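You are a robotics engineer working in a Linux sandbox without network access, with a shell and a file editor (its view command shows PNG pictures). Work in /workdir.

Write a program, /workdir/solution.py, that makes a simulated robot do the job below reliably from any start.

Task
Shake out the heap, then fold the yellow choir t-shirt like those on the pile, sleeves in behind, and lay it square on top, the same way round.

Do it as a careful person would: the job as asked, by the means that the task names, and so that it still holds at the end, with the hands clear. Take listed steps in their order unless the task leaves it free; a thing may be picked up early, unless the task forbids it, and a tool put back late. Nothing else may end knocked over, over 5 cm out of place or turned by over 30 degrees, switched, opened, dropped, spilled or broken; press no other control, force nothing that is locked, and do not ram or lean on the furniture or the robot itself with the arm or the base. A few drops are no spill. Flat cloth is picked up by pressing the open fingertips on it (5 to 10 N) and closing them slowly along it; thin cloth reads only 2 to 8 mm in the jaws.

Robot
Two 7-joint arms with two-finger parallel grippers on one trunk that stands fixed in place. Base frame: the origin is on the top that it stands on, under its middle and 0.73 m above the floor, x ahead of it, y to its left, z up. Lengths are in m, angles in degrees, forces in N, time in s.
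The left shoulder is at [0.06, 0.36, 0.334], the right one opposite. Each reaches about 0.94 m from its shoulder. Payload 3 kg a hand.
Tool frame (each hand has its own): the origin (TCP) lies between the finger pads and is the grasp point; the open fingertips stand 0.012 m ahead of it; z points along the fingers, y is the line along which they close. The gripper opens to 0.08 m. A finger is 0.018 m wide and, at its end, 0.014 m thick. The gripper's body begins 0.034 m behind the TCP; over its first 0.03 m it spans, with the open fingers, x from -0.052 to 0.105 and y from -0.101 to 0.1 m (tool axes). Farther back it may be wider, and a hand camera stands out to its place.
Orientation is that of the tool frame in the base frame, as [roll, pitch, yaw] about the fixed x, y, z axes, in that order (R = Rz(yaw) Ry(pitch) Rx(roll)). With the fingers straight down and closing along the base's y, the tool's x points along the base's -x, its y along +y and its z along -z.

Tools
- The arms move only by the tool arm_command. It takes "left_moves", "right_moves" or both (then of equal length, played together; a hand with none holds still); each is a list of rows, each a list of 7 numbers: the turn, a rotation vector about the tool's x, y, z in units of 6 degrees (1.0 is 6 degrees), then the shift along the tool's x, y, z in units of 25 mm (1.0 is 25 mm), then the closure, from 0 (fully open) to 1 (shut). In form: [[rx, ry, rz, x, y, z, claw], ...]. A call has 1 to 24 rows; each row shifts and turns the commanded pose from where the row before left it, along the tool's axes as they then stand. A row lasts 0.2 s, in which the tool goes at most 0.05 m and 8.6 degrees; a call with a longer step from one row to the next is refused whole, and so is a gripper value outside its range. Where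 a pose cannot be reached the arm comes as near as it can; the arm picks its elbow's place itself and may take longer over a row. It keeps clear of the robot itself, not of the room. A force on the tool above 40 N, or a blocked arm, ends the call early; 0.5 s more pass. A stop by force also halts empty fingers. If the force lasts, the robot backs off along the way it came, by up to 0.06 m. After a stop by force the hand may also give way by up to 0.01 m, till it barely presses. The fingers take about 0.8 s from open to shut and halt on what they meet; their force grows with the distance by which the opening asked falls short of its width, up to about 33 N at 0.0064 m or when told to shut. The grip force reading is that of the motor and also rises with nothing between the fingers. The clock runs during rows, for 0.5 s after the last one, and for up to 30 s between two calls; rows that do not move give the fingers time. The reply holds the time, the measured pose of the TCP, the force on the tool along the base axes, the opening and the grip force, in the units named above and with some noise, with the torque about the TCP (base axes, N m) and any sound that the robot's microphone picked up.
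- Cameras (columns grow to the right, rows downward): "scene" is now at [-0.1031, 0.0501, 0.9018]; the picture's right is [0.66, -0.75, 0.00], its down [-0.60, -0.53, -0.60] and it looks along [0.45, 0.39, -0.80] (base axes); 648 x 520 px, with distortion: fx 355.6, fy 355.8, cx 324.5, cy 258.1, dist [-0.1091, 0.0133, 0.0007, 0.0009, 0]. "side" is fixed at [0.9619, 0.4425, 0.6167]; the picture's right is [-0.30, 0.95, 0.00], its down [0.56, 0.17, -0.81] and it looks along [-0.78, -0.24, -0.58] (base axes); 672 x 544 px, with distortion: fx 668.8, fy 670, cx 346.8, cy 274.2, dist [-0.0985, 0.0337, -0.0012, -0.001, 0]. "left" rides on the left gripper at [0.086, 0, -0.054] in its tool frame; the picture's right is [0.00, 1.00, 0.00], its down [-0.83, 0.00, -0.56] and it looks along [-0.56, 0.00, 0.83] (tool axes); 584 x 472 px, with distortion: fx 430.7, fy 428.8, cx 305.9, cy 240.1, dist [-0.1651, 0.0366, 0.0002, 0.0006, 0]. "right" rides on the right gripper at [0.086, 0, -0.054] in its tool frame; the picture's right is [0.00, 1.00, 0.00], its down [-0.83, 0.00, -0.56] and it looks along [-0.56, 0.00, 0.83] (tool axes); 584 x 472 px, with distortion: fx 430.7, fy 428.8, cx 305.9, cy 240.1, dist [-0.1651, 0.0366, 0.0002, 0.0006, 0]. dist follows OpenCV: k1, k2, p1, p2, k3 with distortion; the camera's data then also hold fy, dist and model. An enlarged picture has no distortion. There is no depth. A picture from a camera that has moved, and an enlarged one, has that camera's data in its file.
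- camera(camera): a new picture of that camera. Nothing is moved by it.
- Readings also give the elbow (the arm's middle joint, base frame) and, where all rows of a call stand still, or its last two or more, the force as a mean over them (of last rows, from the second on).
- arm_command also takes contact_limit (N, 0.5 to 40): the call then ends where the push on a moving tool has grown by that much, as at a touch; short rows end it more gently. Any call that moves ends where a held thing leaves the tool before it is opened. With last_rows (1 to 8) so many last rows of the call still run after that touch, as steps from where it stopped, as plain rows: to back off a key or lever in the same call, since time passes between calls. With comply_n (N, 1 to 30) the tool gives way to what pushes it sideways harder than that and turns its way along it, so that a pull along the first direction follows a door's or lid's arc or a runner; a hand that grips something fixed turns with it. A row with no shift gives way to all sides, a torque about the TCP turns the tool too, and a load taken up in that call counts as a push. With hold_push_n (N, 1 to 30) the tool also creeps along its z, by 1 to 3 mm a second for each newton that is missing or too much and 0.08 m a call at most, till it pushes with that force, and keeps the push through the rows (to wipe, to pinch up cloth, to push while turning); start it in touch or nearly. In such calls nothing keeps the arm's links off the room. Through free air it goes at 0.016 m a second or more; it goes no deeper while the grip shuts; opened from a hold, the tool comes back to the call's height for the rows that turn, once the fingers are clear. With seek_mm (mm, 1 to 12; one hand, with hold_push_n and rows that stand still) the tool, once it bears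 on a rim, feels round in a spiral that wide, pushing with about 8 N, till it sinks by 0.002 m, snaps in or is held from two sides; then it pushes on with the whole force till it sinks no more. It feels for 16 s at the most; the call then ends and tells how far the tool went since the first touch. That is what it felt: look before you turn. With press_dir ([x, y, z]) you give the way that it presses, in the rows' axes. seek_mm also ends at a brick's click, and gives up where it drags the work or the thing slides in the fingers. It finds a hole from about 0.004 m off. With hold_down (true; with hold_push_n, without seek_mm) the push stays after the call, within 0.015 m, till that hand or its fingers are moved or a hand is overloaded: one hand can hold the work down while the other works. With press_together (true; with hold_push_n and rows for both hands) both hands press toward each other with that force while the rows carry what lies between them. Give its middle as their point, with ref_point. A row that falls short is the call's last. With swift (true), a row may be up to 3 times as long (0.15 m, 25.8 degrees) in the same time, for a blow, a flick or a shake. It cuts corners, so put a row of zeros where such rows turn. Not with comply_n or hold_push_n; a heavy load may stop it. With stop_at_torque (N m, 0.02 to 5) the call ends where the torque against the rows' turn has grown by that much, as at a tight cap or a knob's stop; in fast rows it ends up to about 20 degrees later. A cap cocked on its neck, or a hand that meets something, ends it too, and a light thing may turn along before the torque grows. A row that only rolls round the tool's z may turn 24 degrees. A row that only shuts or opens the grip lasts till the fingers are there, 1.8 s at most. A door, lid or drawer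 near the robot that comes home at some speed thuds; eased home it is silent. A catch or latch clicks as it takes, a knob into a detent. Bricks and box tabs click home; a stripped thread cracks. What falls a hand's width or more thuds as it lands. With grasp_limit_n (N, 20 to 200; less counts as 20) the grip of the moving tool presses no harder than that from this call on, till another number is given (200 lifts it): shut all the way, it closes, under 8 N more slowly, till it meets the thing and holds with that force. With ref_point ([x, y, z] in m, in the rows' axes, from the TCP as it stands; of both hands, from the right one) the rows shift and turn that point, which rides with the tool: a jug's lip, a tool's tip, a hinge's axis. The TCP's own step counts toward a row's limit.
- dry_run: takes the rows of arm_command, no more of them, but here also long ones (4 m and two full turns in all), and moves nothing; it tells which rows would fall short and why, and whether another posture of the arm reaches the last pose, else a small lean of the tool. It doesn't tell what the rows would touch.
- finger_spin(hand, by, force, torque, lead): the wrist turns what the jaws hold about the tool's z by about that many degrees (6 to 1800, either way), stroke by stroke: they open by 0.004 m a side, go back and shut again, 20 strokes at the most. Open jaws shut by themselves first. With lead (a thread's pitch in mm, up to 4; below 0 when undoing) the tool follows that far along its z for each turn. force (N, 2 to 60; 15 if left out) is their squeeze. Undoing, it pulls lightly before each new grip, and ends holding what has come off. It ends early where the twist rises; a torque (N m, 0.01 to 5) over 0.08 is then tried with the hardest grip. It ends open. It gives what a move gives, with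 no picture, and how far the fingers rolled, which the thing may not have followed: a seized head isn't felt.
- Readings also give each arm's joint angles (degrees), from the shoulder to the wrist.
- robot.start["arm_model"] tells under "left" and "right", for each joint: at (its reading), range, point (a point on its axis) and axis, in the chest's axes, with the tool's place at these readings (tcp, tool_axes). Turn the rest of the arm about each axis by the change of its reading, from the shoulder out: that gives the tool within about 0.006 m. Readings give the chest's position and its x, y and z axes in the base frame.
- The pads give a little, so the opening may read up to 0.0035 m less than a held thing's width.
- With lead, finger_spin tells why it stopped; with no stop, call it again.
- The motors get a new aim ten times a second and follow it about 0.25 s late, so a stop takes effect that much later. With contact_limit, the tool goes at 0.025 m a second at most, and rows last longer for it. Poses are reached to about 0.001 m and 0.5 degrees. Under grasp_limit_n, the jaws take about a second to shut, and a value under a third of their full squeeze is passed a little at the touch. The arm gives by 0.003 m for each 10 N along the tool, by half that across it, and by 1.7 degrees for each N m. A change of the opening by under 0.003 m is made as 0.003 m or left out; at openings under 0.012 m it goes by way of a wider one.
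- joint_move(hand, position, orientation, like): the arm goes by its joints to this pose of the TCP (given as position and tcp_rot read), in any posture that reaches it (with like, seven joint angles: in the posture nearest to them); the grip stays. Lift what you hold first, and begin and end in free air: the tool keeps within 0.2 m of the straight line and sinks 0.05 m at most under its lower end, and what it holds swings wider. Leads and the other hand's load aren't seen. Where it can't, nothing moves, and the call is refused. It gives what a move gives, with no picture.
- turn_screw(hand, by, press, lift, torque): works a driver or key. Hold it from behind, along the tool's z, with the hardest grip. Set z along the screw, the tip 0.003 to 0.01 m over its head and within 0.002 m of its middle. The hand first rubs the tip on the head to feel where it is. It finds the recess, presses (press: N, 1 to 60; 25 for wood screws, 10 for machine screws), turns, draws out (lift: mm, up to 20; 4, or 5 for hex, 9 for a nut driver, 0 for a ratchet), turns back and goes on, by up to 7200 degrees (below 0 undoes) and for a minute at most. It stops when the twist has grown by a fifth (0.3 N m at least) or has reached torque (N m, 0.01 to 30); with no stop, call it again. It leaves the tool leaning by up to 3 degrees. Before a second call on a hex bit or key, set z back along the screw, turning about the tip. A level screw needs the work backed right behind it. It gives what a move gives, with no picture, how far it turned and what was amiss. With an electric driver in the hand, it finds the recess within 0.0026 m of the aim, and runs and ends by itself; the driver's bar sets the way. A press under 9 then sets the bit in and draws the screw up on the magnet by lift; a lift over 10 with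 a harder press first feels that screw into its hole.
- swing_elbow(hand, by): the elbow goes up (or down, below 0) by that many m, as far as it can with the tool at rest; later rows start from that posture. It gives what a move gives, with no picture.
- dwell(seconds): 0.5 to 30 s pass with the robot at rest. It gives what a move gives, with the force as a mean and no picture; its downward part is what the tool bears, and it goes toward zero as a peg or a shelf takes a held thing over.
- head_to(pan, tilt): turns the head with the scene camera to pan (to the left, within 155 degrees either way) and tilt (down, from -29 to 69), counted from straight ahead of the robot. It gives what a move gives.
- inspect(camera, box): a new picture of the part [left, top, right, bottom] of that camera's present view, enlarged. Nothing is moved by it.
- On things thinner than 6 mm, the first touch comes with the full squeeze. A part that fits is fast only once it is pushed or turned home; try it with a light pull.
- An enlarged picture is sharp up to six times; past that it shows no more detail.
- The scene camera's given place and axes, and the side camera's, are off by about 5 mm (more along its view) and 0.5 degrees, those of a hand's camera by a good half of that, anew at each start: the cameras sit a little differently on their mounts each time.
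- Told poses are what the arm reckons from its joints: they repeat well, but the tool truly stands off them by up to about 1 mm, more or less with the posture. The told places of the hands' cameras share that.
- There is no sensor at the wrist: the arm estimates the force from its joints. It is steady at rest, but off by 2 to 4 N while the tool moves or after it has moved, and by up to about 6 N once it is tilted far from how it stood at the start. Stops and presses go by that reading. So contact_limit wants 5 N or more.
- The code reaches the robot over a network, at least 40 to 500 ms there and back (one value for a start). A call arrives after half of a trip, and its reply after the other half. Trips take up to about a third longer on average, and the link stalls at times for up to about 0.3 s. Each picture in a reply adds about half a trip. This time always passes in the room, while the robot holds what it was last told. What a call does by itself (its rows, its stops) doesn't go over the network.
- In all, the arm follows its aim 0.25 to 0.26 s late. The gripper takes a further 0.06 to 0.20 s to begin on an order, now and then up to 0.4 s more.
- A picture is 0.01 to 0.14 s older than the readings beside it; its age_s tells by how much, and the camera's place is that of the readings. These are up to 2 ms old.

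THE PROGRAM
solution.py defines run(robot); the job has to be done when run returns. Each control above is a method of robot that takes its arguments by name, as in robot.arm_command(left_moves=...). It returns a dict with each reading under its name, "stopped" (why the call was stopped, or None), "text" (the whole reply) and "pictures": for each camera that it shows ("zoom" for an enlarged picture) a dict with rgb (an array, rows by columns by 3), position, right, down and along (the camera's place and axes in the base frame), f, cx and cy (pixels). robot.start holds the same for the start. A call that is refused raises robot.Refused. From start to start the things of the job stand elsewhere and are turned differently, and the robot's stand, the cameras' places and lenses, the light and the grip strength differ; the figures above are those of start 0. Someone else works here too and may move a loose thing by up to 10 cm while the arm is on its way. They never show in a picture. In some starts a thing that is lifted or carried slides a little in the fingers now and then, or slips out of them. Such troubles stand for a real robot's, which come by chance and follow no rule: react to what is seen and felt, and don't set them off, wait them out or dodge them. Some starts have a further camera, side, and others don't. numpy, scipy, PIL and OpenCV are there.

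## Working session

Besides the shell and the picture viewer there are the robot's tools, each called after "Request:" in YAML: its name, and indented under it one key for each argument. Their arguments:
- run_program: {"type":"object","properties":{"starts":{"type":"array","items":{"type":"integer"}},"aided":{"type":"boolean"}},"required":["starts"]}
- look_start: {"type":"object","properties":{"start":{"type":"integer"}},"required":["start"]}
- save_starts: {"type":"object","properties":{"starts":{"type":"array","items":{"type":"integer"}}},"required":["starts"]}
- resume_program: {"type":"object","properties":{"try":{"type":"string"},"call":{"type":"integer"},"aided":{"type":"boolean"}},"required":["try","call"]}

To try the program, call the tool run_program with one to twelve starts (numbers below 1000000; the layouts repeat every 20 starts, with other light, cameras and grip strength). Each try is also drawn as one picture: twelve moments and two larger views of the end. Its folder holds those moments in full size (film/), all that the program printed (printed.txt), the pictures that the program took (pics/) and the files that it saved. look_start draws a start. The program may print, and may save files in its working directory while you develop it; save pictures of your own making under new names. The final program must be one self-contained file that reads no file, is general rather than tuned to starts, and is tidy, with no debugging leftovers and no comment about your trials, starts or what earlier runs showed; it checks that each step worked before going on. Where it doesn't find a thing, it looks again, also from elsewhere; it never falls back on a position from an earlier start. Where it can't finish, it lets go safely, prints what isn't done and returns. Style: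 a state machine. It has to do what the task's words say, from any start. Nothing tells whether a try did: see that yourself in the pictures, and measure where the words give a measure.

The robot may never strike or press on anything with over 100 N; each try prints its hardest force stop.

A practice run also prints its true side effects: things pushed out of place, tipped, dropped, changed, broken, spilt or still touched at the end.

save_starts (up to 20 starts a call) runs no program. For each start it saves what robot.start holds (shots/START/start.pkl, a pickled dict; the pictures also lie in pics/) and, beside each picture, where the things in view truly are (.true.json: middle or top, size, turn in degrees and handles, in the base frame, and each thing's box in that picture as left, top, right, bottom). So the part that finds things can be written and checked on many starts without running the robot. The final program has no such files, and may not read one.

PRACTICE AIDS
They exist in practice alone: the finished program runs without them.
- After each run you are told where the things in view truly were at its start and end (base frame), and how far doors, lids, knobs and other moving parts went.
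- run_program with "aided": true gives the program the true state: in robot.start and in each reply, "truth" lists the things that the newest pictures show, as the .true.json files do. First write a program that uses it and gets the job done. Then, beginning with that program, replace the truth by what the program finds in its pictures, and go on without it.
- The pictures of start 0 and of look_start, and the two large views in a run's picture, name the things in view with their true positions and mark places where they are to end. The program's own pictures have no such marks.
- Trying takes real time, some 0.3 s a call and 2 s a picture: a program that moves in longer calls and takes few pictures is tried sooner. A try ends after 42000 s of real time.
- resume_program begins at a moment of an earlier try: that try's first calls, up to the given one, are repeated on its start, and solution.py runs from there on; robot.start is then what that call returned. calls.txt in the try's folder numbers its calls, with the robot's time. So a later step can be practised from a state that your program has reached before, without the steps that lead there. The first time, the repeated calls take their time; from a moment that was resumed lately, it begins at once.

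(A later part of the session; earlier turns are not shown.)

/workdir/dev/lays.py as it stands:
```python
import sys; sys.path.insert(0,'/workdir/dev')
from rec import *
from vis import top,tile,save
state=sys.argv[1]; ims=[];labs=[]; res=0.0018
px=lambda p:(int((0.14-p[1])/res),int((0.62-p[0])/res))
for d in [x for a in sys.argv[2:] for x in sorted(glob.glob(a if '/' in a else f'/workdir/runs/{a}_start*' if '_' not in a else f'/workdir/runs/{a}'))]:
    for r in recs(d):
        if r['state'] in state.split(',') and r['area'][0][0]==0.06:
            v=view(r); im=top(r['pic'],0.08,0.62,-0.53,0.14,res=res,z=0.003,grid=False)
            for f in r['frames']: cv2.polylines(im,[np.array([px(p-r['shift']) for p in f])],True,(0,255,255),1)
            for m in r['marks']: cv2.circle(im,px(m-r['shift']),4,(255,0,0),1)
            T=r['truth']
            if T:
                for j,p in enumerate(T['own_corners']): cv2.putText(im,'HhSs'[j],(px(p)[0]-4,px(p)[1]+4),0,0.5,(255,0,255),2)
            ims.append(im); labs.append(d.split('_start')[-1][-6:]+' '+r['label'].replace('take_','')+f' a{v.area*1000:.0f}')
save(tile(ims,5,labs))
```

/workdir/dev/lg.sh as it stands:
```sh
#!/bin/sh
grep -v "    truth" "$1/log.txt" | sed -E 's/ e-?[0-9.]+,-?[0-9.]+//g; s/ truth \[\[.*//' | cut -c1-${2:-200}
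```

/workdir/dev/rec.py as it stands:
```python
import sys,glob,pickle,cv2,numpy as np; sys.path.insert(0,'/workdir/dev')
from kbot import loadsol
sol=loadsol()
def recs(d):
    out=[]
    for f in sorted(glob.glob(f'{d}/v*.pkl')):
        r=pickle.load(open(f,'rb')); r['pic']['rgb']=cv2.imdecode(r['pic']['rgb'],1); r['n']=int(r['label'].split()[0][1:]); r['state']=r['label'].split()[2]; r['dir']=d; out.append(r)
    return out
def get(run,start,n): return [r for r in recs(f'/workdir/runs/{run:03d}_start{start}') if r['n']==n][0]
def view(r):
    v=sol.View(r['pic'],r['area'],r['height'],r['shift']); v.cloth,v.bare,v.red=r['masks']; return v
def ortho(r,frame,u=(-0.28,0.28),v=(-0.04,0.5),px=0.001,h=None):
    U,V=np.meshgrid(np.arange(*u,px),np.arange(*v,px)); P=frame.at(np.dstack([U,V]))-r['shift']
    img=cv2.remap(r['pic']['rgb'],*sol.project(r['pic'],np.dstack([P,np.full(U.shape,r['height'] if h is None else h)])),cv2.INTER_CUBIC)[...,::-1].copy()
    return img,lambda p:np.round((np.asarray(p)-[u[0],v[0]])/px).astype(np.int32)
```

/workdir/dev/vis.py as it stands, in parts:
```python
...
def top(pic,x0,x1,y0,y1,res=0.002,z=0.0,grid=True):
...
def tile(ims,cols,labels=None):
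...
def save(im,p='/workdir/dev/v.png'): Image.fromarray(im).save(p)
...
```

```bash
cd /workdir/dev; ./lg.sh ../runs/019_start33 250 | sed -n '/== assess after #129/,/== take_fold/p'; echo; ./lg.sh ../runs/019_start39 250 | sed -n '/== assess after #153/,/== hang/p'; ./lg.sh ../runs/019_start39 250 | sed -n '/== assess after #222/,/== take_heap/p'
```

```text
== assess after #129 t=225.5 holding=[]
  #130 t=226.5 r=4561 a | l2 [0.461, -0.032, 0.17] F[0.7, 1.4, -1.1] g34.9 q3=10 | r2 [0.498, -0.394, 0.17] F[1.6, 0.2, -0.2] g34.9 q3=-12
  #131 t=228.5 r=4567 j | l0 [0.44, 0.271, 0.28] F[0.7, 0.7, -0.7] g34.9 q3=-11
  #132 t=229.8 r=4570 j | r0 [0.42, -0.551, 0.25] F[1.4, 0.0, -0.8] g34.9 q3=-22
    look True area 0.124 edge 0.538 shift [0.01, 0.005]
    yoke 0.967 [0.339, 0.006] -83.5 print_up True red 183 seams 2.524 3.532 right at [0.017, 0.562]
    seen (-0.11, 0.11, 0.4, 0.5) 1.0
    seen (-0.2, 0.2, 0.225, 0.25) 1.0
    seen (-0.1, 0.1, 0.4, 0.5) 1.0
== halve after #133 t=229.8 holding=[]
    pinch left [0.482, -0.208] yaw -173.5
    pinch right [0.208, -0.239] yaw 6.5
  #134 t=232.8 r=4580 a | l7 [0.481, -0.208, 0.108] F[0.2, 1.9, -1.0] g34.9 q3=13 | r7 [0.207, -0.24, 0.108] F[1.1, 0.4, 0.0] g34.9 q3=38
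  #135 t=234.5 r=4585 j | r0 [0.207, -0.24, 0.108] F[0.7, 0.5, 0.2] g34.9 q3=5
    offset [0.004, 0.002] agree 0.996
    offset [0.0, -0.004] agree 0.996
  #138 t=237.1 r=4609 a | l5 [0.482, -0.209, 0.019] F[0.2, 1.3, 0.4] g33.6 q3=13 | r5 [0.208, -0.239, 0.02] F[1.2, -0.2, -1.5] g33.9 q3=4
  #139 t=239.5 r=4652 a | l9 [0.48, -0.211, 0.017] F[1.8, 1.0, 5.7] g3.5 q3=14 | r9 [0.208, -0.239, 0.018] F[1.6, 0.2, 3.2] g4.2 q3=4
  #140 t=240.4 r=4672 a | l24 [0.48, -0.211, 0.019] F[1.0, 0.9, 1.0] g3.2 q3=20 | r24 [0.208, -0.239, 0.017] F[1.7, -0.4, 5.4] g4.2 q3=4 stopped in row 1 (right hand): the force on the tool passed its limit at 49 N (the readings are from after the st
   TROUBLE Overload('stopped in row 1 (right hand): the force on the tool passed its limit at 49 N (the readings are from after the stop); the commanded pose is now the measured one')
== recover after #140 t=240.4 holding=['left', 'right']
  #141 t=241.5 r=4690 a | l2 [0.478, -0.211, 0.017] F[1.3, 1.0, 0.7] g34.9 q3=20 | r2 [0.209, -0.239, 0.018] F[2.3, -0.5, 4.5] g34.6 q3=4
== assess after #141 t=241.5 holding=[]
  #142 t=245.6 r=4733 a | l3 [0.479, -0.211, 0.169] F[0.6, 0.9, 0.0] g35.2 q3=79 | r3 [0.208, -0.239, 0.17] F[1.4, 0.0, -0.5] g35.2 q3=38
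  #143 t=250.0 r=4745 j | l0 [0.44, 0.27, 0.28] F[0.2, 0.9, -0.6] g35.2 q3=-12
  #144 t=253.8 r=4756 j | r0 [0.42, -0.55, 0.25] F[0.9, -0.9, 0.2] g35.2 q3=-17
    look True area 0.12 edge 0.538 shift [0.01, 0.005]
    yoke 1.0 [0.34, -0.0] -83.5 print_up True red 189 seams 2.445 2.43 right at [0.017, 0.556]
    seen (-0.11, 0.11, 0.4, 0.5) 1.0
    seen (-0.2, 0.2, 0.225, 0.25) 1.0
    seen (-0.1, 0.1, 0.4, 0.5) 1.0
== halve after #145 t=253.8 holding=[]
    pinch left [0.482, -0.207] yaw -173.5
    pinch right [0.207, -0.238] yaw 6.5
  #146 t=256.5 r=4765 a | l7 [0.483, -0.206, 0.11] F[0.4, 0.8, -0.9] g35.2 q3=8 | r7 [0.205, -0.24, 0.108] F[1.4, -0.3, -0.2] g35.2 q3=44
  #147 t=258.4 r=4771 j | r0 [0.205, -0.24, 0.108] F[1.2, -0.9, -0.5] g35.2 q3=5
    offset [0.004, 0.004] agree 0.978
    offset [-0.002, -0.002] agree 0.994
  #150 t=260.8 r=4795 a | l5 [0.483, -0.207, 0.02] F[0.3, 1.1, 2.0] g33.9 q3=8 | r5 [0.206, -0.238, 0.021] F[1.4, 0.5, -0.8] g32.0 q3=4
  #151 t=263.8 r=4845 a | l9 [0.48, -0.208, 0.017] F[2.2, 1.8, 5.4] g2.2 q3=8 | r9 [0.205, -0.238, 0.017] F[0.5, -0.2, 4.5] g5.4 q3=4
  #152 t=270.0 r=4946 a | l24 [0.398, 0.001, 0.117] F[-0.6, 1.2, -0.5] g1.9 q3=33 | r24 [0.398, -0.276, 0.118] F[0.7, -0.5, -1.0] g2.9 q3=-31
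  #153 t=271.4 r=4970 a | l3 [0.488, 0.001, 0.028] F[-1.2, 1.1, -0.2] g1.9 q3=21 | r3 [0.488, -0.276, 0.028] F[0.7, -0.4, 0.1] g2.9 q3=-17
  #154 t=272.4 r=4985 a | l2 [0.488, 0.001, 0.028] F[-0.6, 1.4, -0.4] g34.9 q3=21 | r2 [0.488, -0.276, 0.028] F[0.6, -0.6, 0.0] g34.9 q3=-17
== take_fold after #154 t=272.4 holding=[]

== assess after #153 t=258.6 holding=[]
  #154 t=259.8 r=4441 a | l2 [0.458, 0.001, 0.17] F[2.1, 0.0, 0.5] g35.0 q3=11 | r2 [0.496, -0.372, 0.17] F[1.5, -0.2, 0.3] g34.8 q3=-10
  #155 t=261.6 r=4445 j | l0 [0.44, 0.27, 0.281] F[-0.3, -1.4, 0.4] g35.0 q3=-11
  #156 t=262.9 r=4449 j | r0 [0.42, -0.55, 0.25] F[0.5, 0.7, -0.9] g34.8 q3=-22
    look True area 0.127 edge 0.54 shift [0.011, -0.01]
    yoke 0.983 [0.338, 0.033] -86.5 print_up True red 207 seams 2.479 2.507 right at [0.046, 0.586]
    seen (-0.11, 0.11, 0.4, 0.5) 0.977
    seen (-0.2, 0.2, 0.225, 0.25) 1.0
    seen (-0.1, 0.1, 0.4, 0.5) 1.0
== halve after #157 t=262.9 holding=[]
    pinch left [0.484, -0.19] yaw -176.5
    pinch right [0.21, -0.207] yaw 3.5
  #158 t=265.3 r=4456 a | l6 [0.484, -0.19, 0.11] F[0.1, -0.4, 0.9] g35.0 q3=8 | r6 [0.211, -0.207, 0.109] F[2.1, -0.2, -1.8] g34.8 q3=41
  #159 t=267.4 r=4461 j | r0 [0.211, -0.207, 0.109] F[0.7, 0.6, -2.3] g34.8 q3=-5
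    offset [-0.004, -0.002] agree 0.973
    offset [-0.004, 0.002] agree 0.998
  #162 t=269.7 r=4481 a | l5 [0.484, -0.19, 0.018] F[-1.9, -1.0, 3.0] g34.0 q3=7 | r5 [0.21, -0.207, 0.02] F[1.6, -0.7, -0.6] g32.0 q3=-4
  #163 t=272.0 r=4519 a | l9 [0.483, -0.19, 0.017] F[1.6, -1.2, 5.9] g4.0 q3=7 | r9 [0.21, -0.207, 0.017] F[-0.1, 0.0, 8.0] g2.6 q3=-3
  #164 t=275.4 r=4581 a | l24 [0.477, -0.168, 0.248] F[-0.1, -0.2, 0.8] g3.8 q3=8 | r24 [0.213, -0.225, 0.248] F[0.6, -0.7, -1.7] g2.4 q3=30 stopped in row 9 (left hand): the arm was blocked (arm near the other arm); the commanded pose is now the mea
   TROUBLE Overload('stopped in row 9 (left hand): the arm was blocked (arm near the other arm); the commanded pose is now the measured one')
== recover after #164 t=275.4 holding=['left', 'right']
  #165 t=276.4 r=4596 a | l2 [0.476, -0.168, 0.247] F[0.6, -2.1, 1.3] g34.8 q3=8
  #166 t=279.8 r=4640 j | l0 [0.44, 0.27, 0.28] F[1.1, -0.5, 2.1] g34.8 q3=-12
== hang after #166 t=279.8 holding=['right']
== assess after #222 t=374.4 holding=[]
  #223 t=375.5 r=5947 a | l2 [0.45, -0.0, 0.17] F[1.2, -0.2, 1.0] g34.6 q3=-2 | r2 [0.215, -0.039, 0.169] F[0.4, -0.2, -0.3] g35.2 q3=21
  #224 t=377.6 r=5960 j | l0 [0.44, 0.27, 0.28] F[0.0, -2.1, 0.7] g34.6 q3=-12
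  #225 t=382.1 r=5972 j | r0 [0.42, -0.55, 0.25] F[1.1, 0.8, -0.3] g35.2 q3=-24
    look True area 0.127 edge 0.542 shift [0.013, -0.011]
    yoke 0.85 [0.303, 0.024] -71.0 print_up True red 201 seams 4.104 3.36 right at [-0.076, 0.581]
    seen (-0.11, 0.11, 0.4, 0.5) 1.0
    seen (-0.2, 0.2, 0.225, 0.25) 1.0
    seen (-0.1, 0.1, 0.4, 0.5) 1.0
== halve after #226 t=382.1 holding=[]
    pinch left [0.504, -0.141] yaw -161.0
    pinch right [0.226, -0.237] yaw 19.0
  #227 t=384.4 r=5982 a | l6 [0.502, -0.141, 0.108] F[0.8, -1.5, 1.2] g34.6 q3=4 | r6 [0.225, -0.237, 0.11] F[0.4, -1.6, -1.6] g35.2 q3=32
  #228 t=386.0 r=5986 j | r0 [0.225, -0.237, 0.11] F[0.7, -1.4, -1.2] g35.2 q3=4
    offset [-0.004, -0.002] agree 0.964
    offset [-0.004, 0.0] agree 0.999
  #231 t=388.1 r=6006 a | l4 [0.504, -0.142, 0.019] F[0.4, -0.4, 2.3] g34.6 q3=6 | r4 [0.226, -0.237, 0.021] F[0.4, -0.6, -0.3] g32.0 q3=3
  #232 t=391.0 r=6055 a | l9 [0.502, -0.143, 0.017] F[-0.9, -1.3, 1.3] g2.2 q3=6 | r9 [0.226, -0.238, 0.017] F[3.1, -2.4, 9.9] g3.4 q3=4 stopped in row 9 (right hand): the force on the tool passed its limit at 50 N (the readings are from after the st
  #233 t=392.4 r=6077 a | l2 [0.498, -0.144, 0.039] F[0.7, 0.2, -0.8] g48.2 q3=6 | r2 [0.231, -0.235, 0.04] F[0.6, -1.2, -1.6] g48.4 q3=4
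  #234 t=393.6 r=6094 a | l3 [0.498, -0.143, 0.02] F[1.8, -1.2, 3.4] g48.2 q3=6 | r3 [0.232, -0.235, 0.02] F[2.0, -0.3, -1.4] g48.4 q3=4
  #235 t=396.4 r=6147 a | l11 [0.496, -0.144, 0.016] F[0.6, -0.8, 8.0] g4.0 q3=7 | r11 [0.23, -0.235, 0.018] F[1.0, -1.0, 6.4] g4.0 q3=4
  #236 t=401.8 r=6268 a | l24 [0.43, 0.036, 0.086] F[-2.1, -0.9, 1.2] g3.8 q3=3 | r24 [0.432, -0.246, 0.086] F[1.4, 0.0, 0.2] g4.0 q3=-24
  #237 t=402.7 r=6294 a | l2 [0.492, 0.036, 0.028] F[-1.4, -0.2, 3.2] g3.8 q3=2 | r2 [0.492, -0.244, 0.028] F[-0.3, 1.1, 1.2] g4.0 q3=-13
  #238 t=404.2 r=6349 a | l2 [0.492, 0.035, 0.028] F[-1.4, 0.2, 1.7] g34.8 q3=2 | r2 [0.492, -0.244, 0.028] F[0.6, 0.9, -0.9] g34.8 q3=-13
== take_fold after #238 t=404.2 holding=[]
  #239 t=405.9 r=6373 a | l2 [0.493, 0.036, 0.17] F[0.4, -0.9, 0.5] g34.8 q3=4 | r2 [0.492, -0.245, 0.17] F[1.4, 1.2, -0.8] g34.8 q3=-27
  #240 t=407.9 r=6380 j | l0 [0.441, 0.27, 0.28] F[0.1, -1.5, 0.7] g34.8 q3=-12
  #241 t=410.2 r=6387 j | r0 [0.42, -0.55, 0.25] F[0.2, 0.2, -1.4] g34.8 q3=-22
  #242 t=412.1 r=6392 j | l0 [0.338, 0.146, 0.3] F[2.0, 0.7, 0.8] g34.8 q3=28
    fit [0.297, 0.195] -9.0 match 0.973
    look True area 0.071 edge 0.538 shift [0.013, -0.011]
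    fit [0.292, -0.107] 2.0 match 0.848
    seen (-0.08, 0.08, -0.01, 0.03) 0.389
== take_heap after #244 t=412.1 holding=[]
```

```bash
cd /workdir/dev; rm -f v.png; python lays.py choose_holds,assess 019_start39 019_start38 019_start22; cp v.png va.png; python lays.py choose_holds,assess 019_start27 019_start33; cp v.png vb.png
```

```text
(no output)
```

View /workdir/dev/va.png

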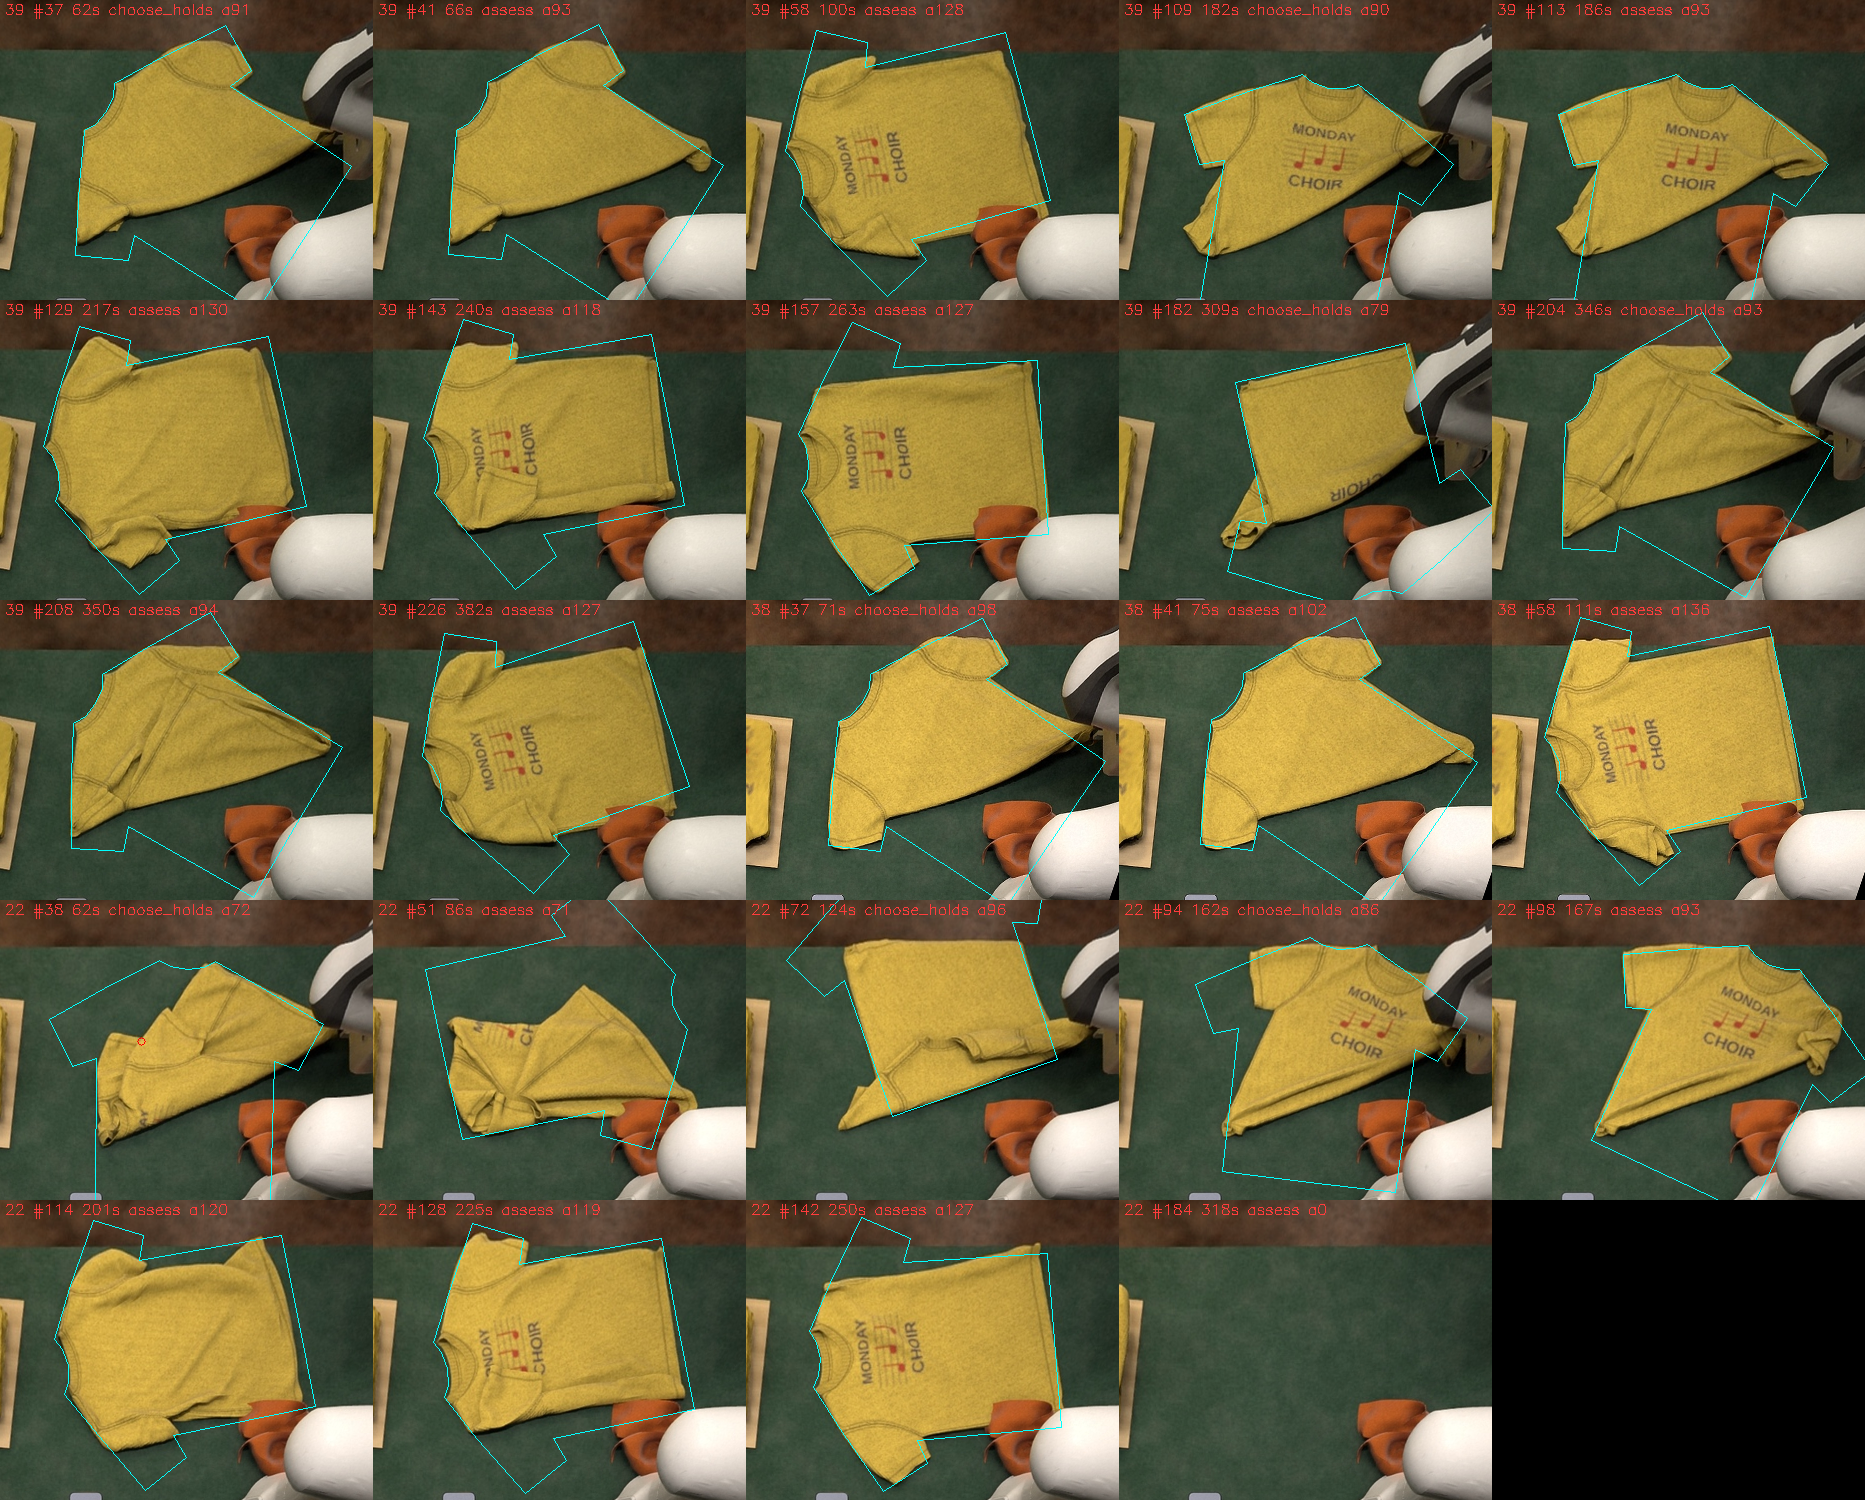

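View /workdir/dev/vb.png

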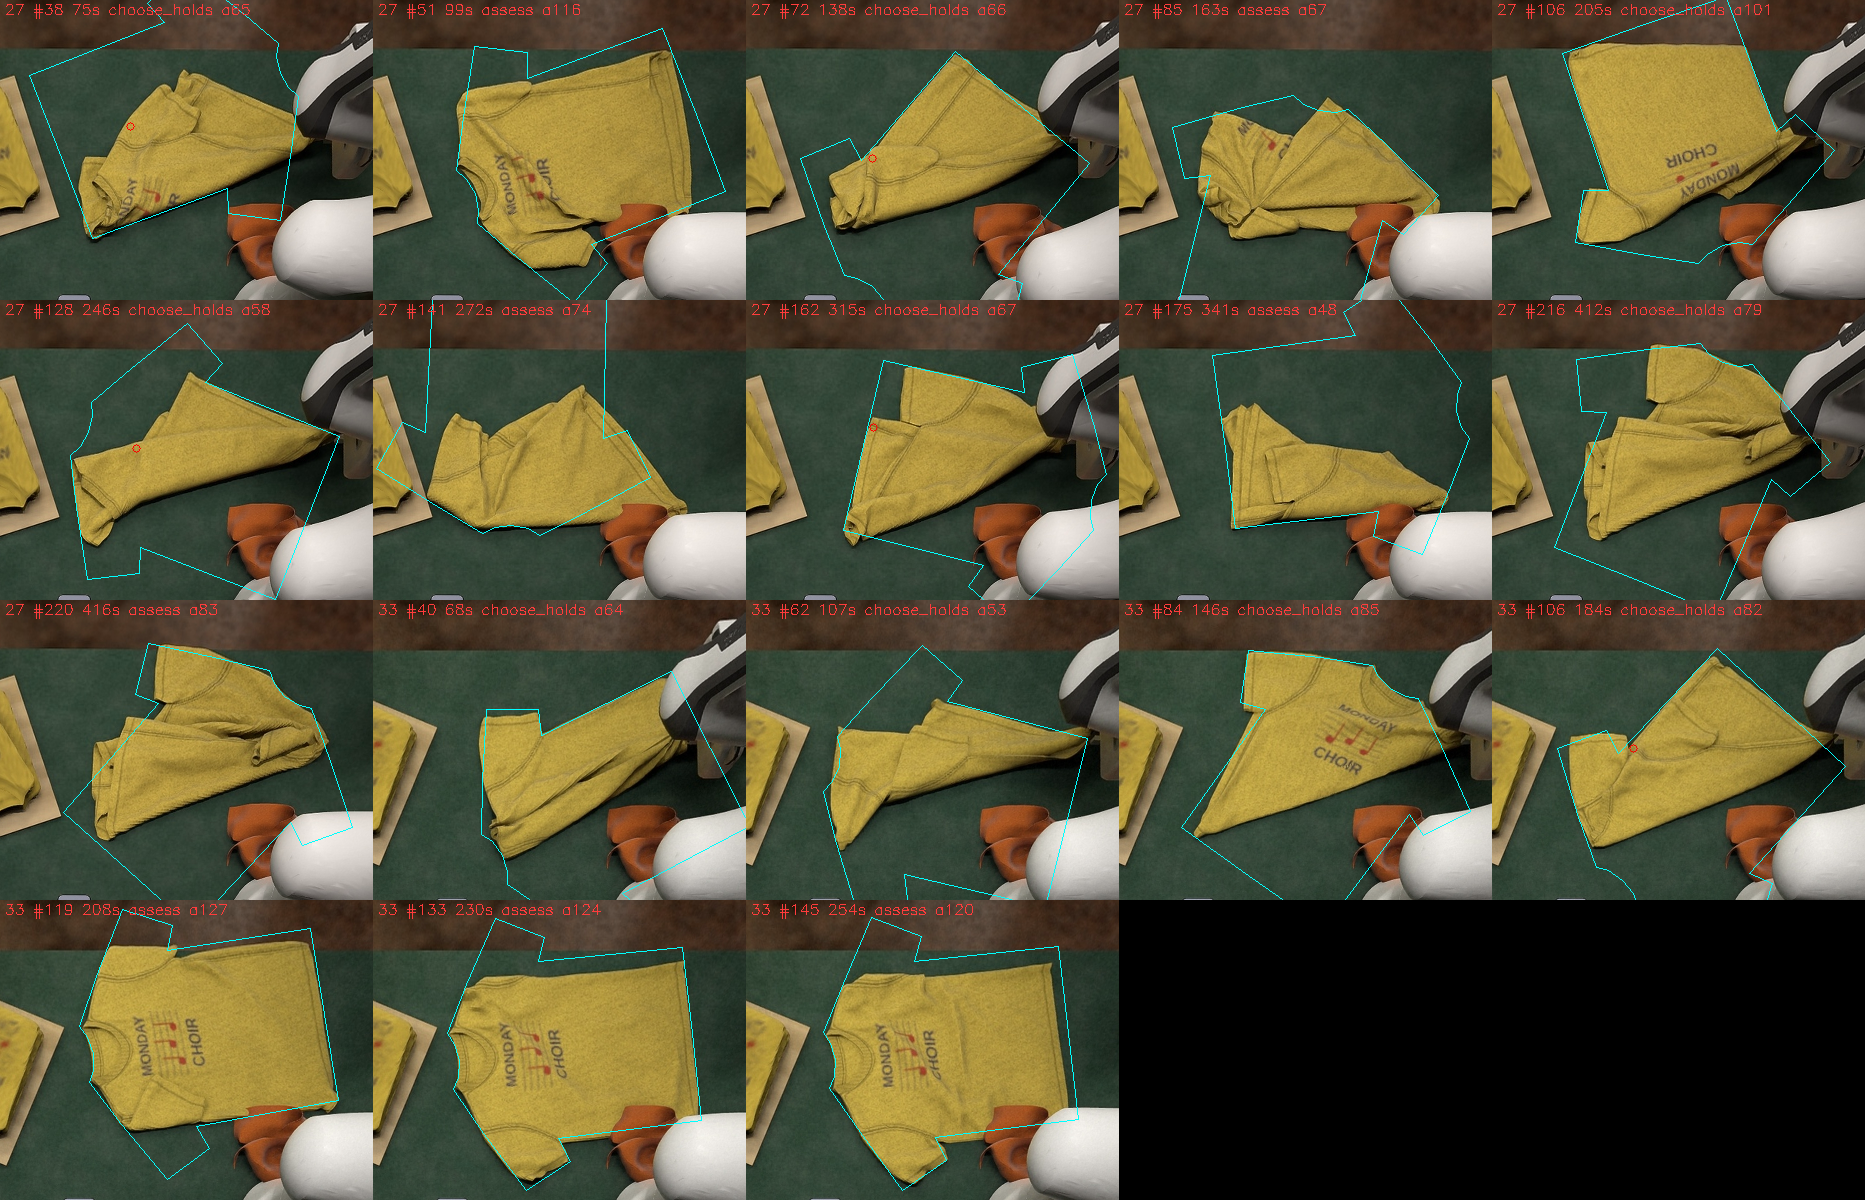

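```bash
cd /workdir/dev; ./lg.sh ../runs/019_start27 200 | sed -n '/== assess after #171/,/== take_second/p' | head -50; ./lg.sh ../runs/019_start27 200 | sed -n '/== take_shoulders after #220/,$p' | head -50
```

```text
== assess after #171 t=335.3 holding=[]
  #172 t=336.5 r=6010 a | l2 [0.226, -0.064, 0.17] F[-0.5, 0.8, -0.8] g35.0 q3=6 | r2 [0.272, -0.439, 0.169] F[1.3, 0.5, 0.4] g35.3 q3=-6
  #173 t=338.9 r=6018 j | l0 [0.44, 0.271, 0.28] F[-1.5, 0.8, 0.4] g35.0 q3=-12
  #174 t=340.6 r=6024 j | r0 [0.42, -0.55, 0.25] F[0.3, 0.3, 1.1] g35.3 q3=-22
    look True area 0.048 edge 0.54 shift [0.009, -0.007]
    yoke 0.517 [0.431, -0.49] 97.5 print_up False red 2 seams 2.259 24.913 right at [0.018, -0.058]
== take_heap after #175 t=340.6 holding=[]
  #176 t=343.0 r=6032 a | l5 [0.313, -0.212, 0.208] F[0.9, 3.7, 0.0] g55.9 q3=20
  #178 t=344.3 r=6037 a | l1 [0.311, -0.151, 0.21] F[0.3, -0.5, -0.1] g55.9 q3=20
  #180 t=346.0 r=6042 a | l2 [0.31, -0.148, 0.12] F[-0.3, 0.7, 0.4] g55.9 q3=24
  #181 t=347.1 r=6045 a | l2 [0.31, -0.148, 0.056] F[-0.8, 1.3, -0.4] g55.9 q3=20
  #182 t=349.1 r=6050 a | l6 [0.31, -0.147, 0.056] F[-0.2, 1.5, -0.3] g0.0 q3=20
  #183 t=350.1 r=6053 a | l1 [0.31, -0.147, 0.096] F[0.0, -0.1, -0.7] g0.0 q3=23
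  #184 t=351.5 r=6057 a | l1 [0.31, -0.148, 0.055] F[-0.2, 0.8, 0.7] g56.2 q3=20
  #185 t=354.2 r=6089 a | l1 [0.311, -0.148, 0.019] F[-1.4, 1.9, 4.1] g55.9 q3=17 stopped in row 1 (left hand): the force on the tool changed by as much as was asked; the commanded pose now lies on th
  #186 t=356.2 r=6134 a | l6 [0.311, -0.148, 0.019] F[0.0, -0.3, 3.8] g8.0 q3=17
  #187 t=357.2 r=6159 a | l1 [0.31, -0.147, 0.058] F[-0.5, -0.3, -2.3] g8.0 q3=20
  #188 t=359.0 r=6200 a | l5 [0.311, -0.148, 0.361] F[-0.8, 0.8, -2.7] g7.6 q3=32
== hang after #188 t=359.0 holding=['left']
  #189 t=360.6 r=6233 a | l4 [0.411, -0.05, 0.6] F[-0.3, 0.8, -2.7] g7.6 q3=24
  #190 t=363.0 r=6278 a | l8 [0.411, -0.05, 0.6] F[-1.4, 0.9, -1.1] g7.2 q3=24
    length 0.304
  #192 t=367.6 r=6411 a | l17 [0.41, -0.334, 0.069] F[0.4, 1.1, -1.0] g7.2 q3=19
  #193 t=368.8 r=6434 a | l2 [0.41, -0.334, 0.069] F[-1.0, 1.9, 0.2] g35.3 q3=19
  #194 t=369.9 r=6454 a | l2 [0.41, -0.334, 0.169] F[-0.2, -0.7, -0.2] g35.3 q3=21
  #195 t=373.2 r=6475 j | l0 [0.44, 0.27, 0.28] F[-0.4, -0.6, -2.1] g35.3 q3=-12
    look True area 0.031 edge 0.54 shift [0.009, -0.007]
    pinch right [0.45, -0.122] yaw 28.149
  #197 t=375.6 r=6483 a | r6 [0.45, -0.121, 0.11] F[0.4, -1.3, 1.0] g35.3 q3=18
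    offset [0.004, 0.012] agree 0.986
  #199 t=377.5 r=6515 a | r4 [0.455, -0.11, 0.019] F[-3.5, -1.9, 11.2] g35.3 q3=9
  #200 t=380.1 r=6569 a | r9 [0.456, -0.11, 0.02] F[0.4, -2.3, 7.5] g3.4 q3=10
== hang after #200 t=380.1 holding=['right']
  #201 t=382.4 r=6618 a | r8 [0.409, -0.051, 0.597] F[0.3, -1.0, -1.1] g3.4 q3=21
  #202 t=384.7 r=6657 a | r8 [0.41, -0.051, 0.598] F[-0.3, -0.2, 0.9] g3.4 q3=20
    length 0.5
  #204 t=390.0 r=6749 a | r17 [0.412, -0.589, 0.121] F[0.2, 0.0, 0.5] g3.4 q3=-28
== take_second_corner after #204 t=390.0 holding=['right']
== take_shoulders after #220 t=415.9 holding=[]
== take_hem after #220 t=415.9 holding=[]
  #221 t=417.5 r=7155 a | r1 [0.42, -0.55, 0.25] F[-0.1, 1.4, 0.4] g35.0 q3=-21
    pinch right [0.289, -0.041] yaw 5.438
  #222 t=419.8 r=7160 a | r6 [0.29, -0.04, 0.11] F[1.3, -0.3, 2.0] g35.0 q3=52
  #223 t=421.5 r=7163 j | r0 [0.29, -0.04, 0.109] F[1.1, -0.6, 0.8] g35.0 q3=29
    offset [0.0, 0.0] agree 0.996
  #225 t=423.5 r=7176 a | r4 [0.289, -0.041, 0.017] F[0.3, -0.7, 2.9] g35.3 q3=10
  #226 t=426.0 r=7211 a | r9 [0.29, -0.041, 0.015] F[0.1, -2.2, 6.8] g1.9 q3=9
== hang after #226 t=426.0 holding=['right']
  #227 t=428.5 r=7242 a | r8 [0.412, -0.05, 0.598] F[0.0, -0.4, -0.4] g1.9 q3=16
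  #228 t=430.8 r=7266 a | r8 [0.412, -0.05, 0.599] F[0.5, 0.6, -0.3] g1.9 q3=16
    length 0.5
  #230 t=435.5 r=7321 a | r17 [0.411, -0.59, 0.119] F[-0.1, 0.2, -0.2] g1.9 q3=-33
== take_second_corner after #230 t=435.5 holding=['right']
    look True area 0.059 edge 0.54 shift [0.009, -0.006]
    pinch left [0.383, -0.165] yaw 17.544
  #232 t=438.3 r=7357 a | l6 [0.382, -0.165, 0.11] F[-0.8, 0.2, 0.5] g35.0 q3=3
    offset [0.0, -0.004] agree 1.0
  #234 t=441.2 r=7387 a | l4 [0.383, -0.168, 0.016] F[-0.5, 2.0, -0.5] g33.8 q3=3
  #235 t=443.7 r=7418 a | l9 [0.385, -0.17, 0.014] F[-0.8, 1.8, 5.8] g3.4 q3=3
== spread after #235 t=443.7 holding=['left', 'right']
  #236 t=447.2 r=7465 a | l10 [0.596, 0.044, 0.416] F[0.0, 0.7, 0.3] g3.4 q3=10 | r10 [0.595, -0.405, 0.421] F[1.1, 1.7, -0.3] g1.9 q3=-16
  #237 t=449.5 r=7496 a | l4 [0.596, 0.044, 0.416] F[0.1, -0.2, -0.3] g3.4 q3=11 | r4 [0.595, -0.404, 0.42] F[0.4, 0.6, 1.2] g1.9 q3=-15
  #238 t=453.6 r=7551 a | l17 [0.219, -0.026, 0.06] F[1.3, 0.8, -1.8] g3.4 q3=13 | r17 [0.36, -0.446, 0.071] F[1.4, 0.7, 1.1] g1.9 q3=-17
  #239 t=454.8 r=7565 a | l2 [0.22, -0.026, 0.06] F[1.6, 0.9, -1.6] g35.3 q3=14
  #240 t=456.0 r=7580 a | l2 [0.22, -0.026, 0.17] F[1.0, -0.3, -1.3] g35.3 q3=22
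  #241 t=458.2 r=7609 j | l0 [0.44, 0.271, 0.28] F[-1.0, 0.7, -1.0] g35.3 q3=-11
  #242 t=459.3 r=7623 a | l2 [0.44, 0.269, 0.28] F[-0.1, -0.3, -1.1] g35.3 q3=-10
  #243 t=464.5 r=7693 a | r22 [0.38, -0.149, 0.08] F[-0.7, 0.3, 2.5] g1.9 q3=12
  #244 t=465.6 r=7712 a | r2 [0.38, -0.15, 0.08] F[-0.7, 0.7, 1.7] g35.0 q3=12
  #245 t=466.8 r=7733 a | r2 [0.379, -0.15, 0.17] F[1.8, -0.9, -0.6] g35.0 q3=15
  #246 t=469.7 r=7767 j | r0 [0.42, -0.549, 0.25] F[-0.3, -0.8, 0.5] g35.0 q3=-18
END done False t 469.7 real 7766.968
```

View /workdir/runs/019_start27/film.png

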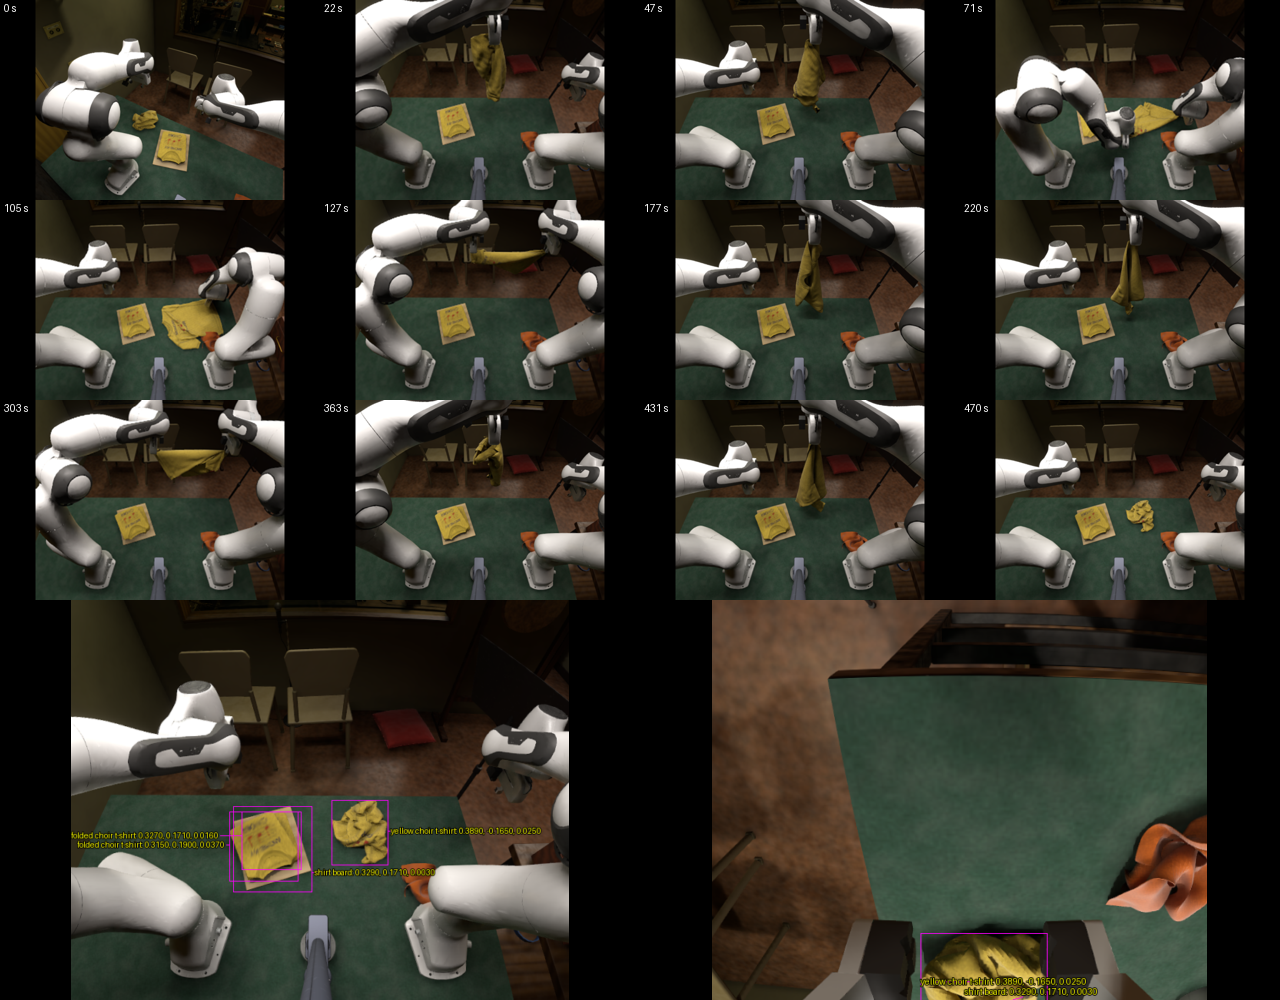

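```bash
cd /workdir/dev; ./lg.sh ../runs/019_start27 200 | sed -n '/== choose_holds after #127/,/== take_second/p' | head -50; cat > pilemove.py <<'E'
import sys; sys.path.insert(0,'/workdir/dev')
from rec import *
from vis import top,tile,save
ims=[];labs=[]
for r in recs('/workdir/runs/019_start27'):
    if r['area'][0][0]==0.06 and 120<r['n']<165: ims.append(top(r['pic'],0.12,0.56,-0.25,0.25,res=0.0012,z=0.03)); labs.append(r['label'])
save(tile(ims,4,labs))
E
python pilemove.py
```

```text
== choose_holds after #127 t=245.9 holding=['right']
    look True area 0.058 edge 0.54 shift [0.009, -0.007]
    yoke 0.433 [0.397, -0.012] -111.5 print_up False red 0 seams 48.832 23.054 right at [0.126, 0.423]
    seen (0.04, 0.18, -0.01, 0.08) 0.0
    pinch left [0.361, -0.112] yaw -91.75
  #129 t=249.1 r=4799 a | l5 [0.361, -0.111, 0.109] F[-2.7, 1.1, -1.5] g34.6 q3=9
    offset [-0.004, -0.002] agree 0.981
  #131 t=251.0 r=4833 a | l4 [0.361, -0.113, 0.019] F[-2.2, 0.0, 4.2] g34.6 q3=7
  #132 t=253.6 r=4876 a | l9 [0.361, -0.115, 0.018] F[-0.8, 0.8, 7.3] g2.7 q3=7
== lay_by_side after #132 t=253.6 holding=['left', 'right']
  #133 t=256.4 r=4919 a | l6 [0.393, -0.035, 0.437] F[0.1, 0.3, -0.7] g2.7 q3=10 | r6 [0.436, -0.376, 0.459] F[-0.6, -0.1, 1.0] g3.8 q3=-9
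  #134 t=258.5 r=4941 a | r1 [0.442, -0.408, 0.459] F[0.9, 3.3, 0.3] g3.8 q3=-12
  #135 t=260.2 r=4962 a | l4 [0.393, -0.036, 0.438] F[-1.4, -1.2, -0.7] g2.7 q3=11 | r4 [0.442, -0.408, 0.459] F[-0.2, 1.1, 0.4] g3.8 q3=-13
  #136 t=265.8 r=5043 a | l24 [0.225, -0.067, 0.04] F[1.2, -1.3, -0.2] g2.7 q3=4 | r24 [0.272, -0.436, 0.04] F[2.1, 0.8, 2.3] g3.8 q3=-14
  #137 t=267.0 r=5060 a | l2 [0.225, -0.067, 0.04] F[-0.5, 0.1, 0.8] g34.6 q3=4 | r2 [0.272, -0.436, 0.04] F[2.1, 0.0, 2.7] g34.6 q3=-14
== assess after #137 t=267.0 holding=[]
  #138 t=268.1 r=5070 a | l2 [0.225, -0.066, 0.17] F[0.6, 0.5, -2.1] g34.6 q3=7 | r2 [0.272, -0.437, 0.17] F[1.2, -1.3, 0.9] g34.6 q3=-18
  #139 t=270.5 r=5075 j | l0 [0.44, 0.27, 0.28] F[-0.1, 0.1, 1.0] g34.6 q3=-12
  #140 t=272.2 r=5079 j | r0 [0.421, -0.55, 0.25] F[-1.1, -0.4, 1.0] g34.6 q3=-22
    look True area 0.074 edge 0.54 shift [0.009, -0.007]
    yoke 0.783 [0.208, -0.116] -2.0 print_up False red 0 seams 2.178 27.171 right at [-0.427, 0.228]
== take_shoulders after #141 t=272.2 holding=[]
== take_hem after #141 t=272.2 holding=[]
  #142 t=273.8 r=5083 a | r1 [0.421, -0.55, 0.25] F[-1.0, -0.6, 1.1] g34.6 q3=-22
    pinch right [0.277, 0.026] yaw 21.05
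  #143 t=276.1 r=5088 a | r7 [0.278, 0.026, 0.11] F[-0.4, 0.0, 2.0] g34.6 q3=44
    offset [-0.002, 0.004] agree 1.0
  #145 t=278.1 r=5104 a | r4 [0.276, 0.03, 0.018] F[1.4, -0.9, 7.4] g34.6 q3=24
  #146 t=280.6 r=5155 a | r9 [0.276, 0.03, 0.018] F[-0.4, 0.1, 5.6] g2.7 q3=24
== hang after #146 t=280.6 holding=['right']
  #147 t=284.0 r=5204 a | r9 [0.408, -0.049, 0.599] F[0.5, 0.5, -0.9] g2.7 q3=27
  #148 t=287.1 r=5241 a | r8 [0.409, -0.049, 0.599] F[-0.7, 0.2, -0.3] g2.7 q3=26
    length 0.5
  #150 t=292.4 r=5312 a | r17 [0.411, -0.591, 0.12] F[-1.0, 0.0, 0.1] g2.7 q3=-21
== take_second_corner after #150 t=292.4 holding=['right']
```

View /workdir/dev/v.png

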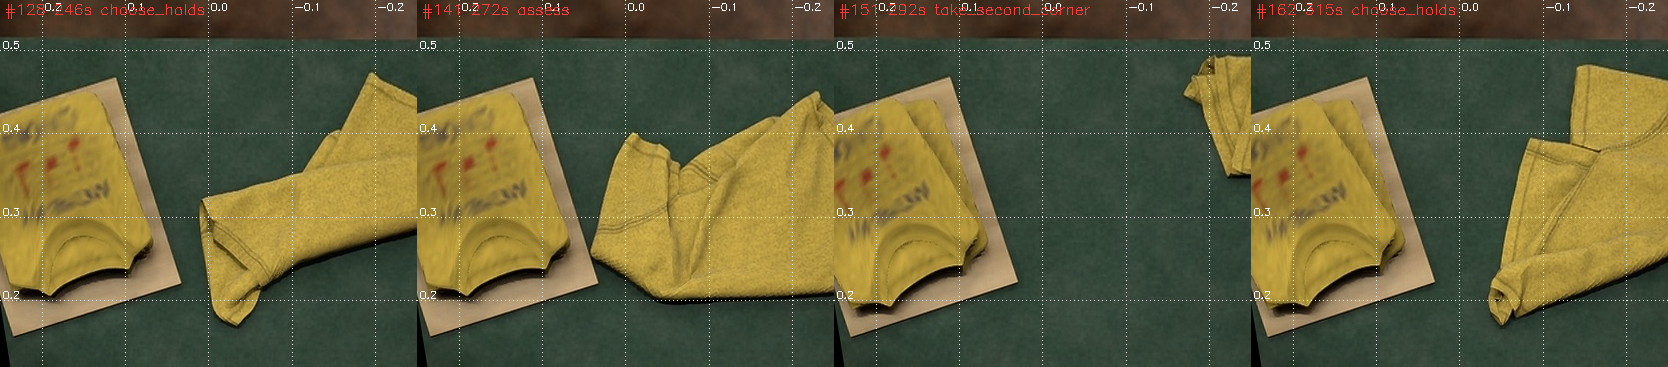

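```bash
cd /workdir/dev; cat > tips2.py <<'E'
import sys; sys.path.insert(0,'/workdir/dev')
from rec import *
from vis import top,tile,save
ims=[];labs=[]
for d in [x for a in sys.argv[1:] for x in sorted(glob.glob(f'/workdir/runs/{a}_start*'))]:
    R=[r for r in recs(d) if r['area'][0][0]==0.06]
    for a,b in zip(R,R[1:]):
        if a['state']=='take_second_corner' and a['marks']:
            m=a['marks'][0]-a['shift']; res=0.0012
            im=top(a['pic'],m[0]-0.12,m[0]+0.12,m[1]-0.22,m[1]+0.03,res=res,z=0.003,grid=False); cv2.circle(im,(int(0.03/res),int(0.12/res)),4,(255,0,0),1)
            im2=top(b['pic'],0.16,0.58,-0.4,0.04,res=0.0021,z=0.003,grid=False)
            h=min(len(im),len(im2)); ims.append(np.hstack([im[:h],im2[:h]])); labs.append(d[-2:]+' '+a['label'].split()[0])
save(tile(ims,4,labs))
E
python tips2.py 019
```

```text
(no output)
```

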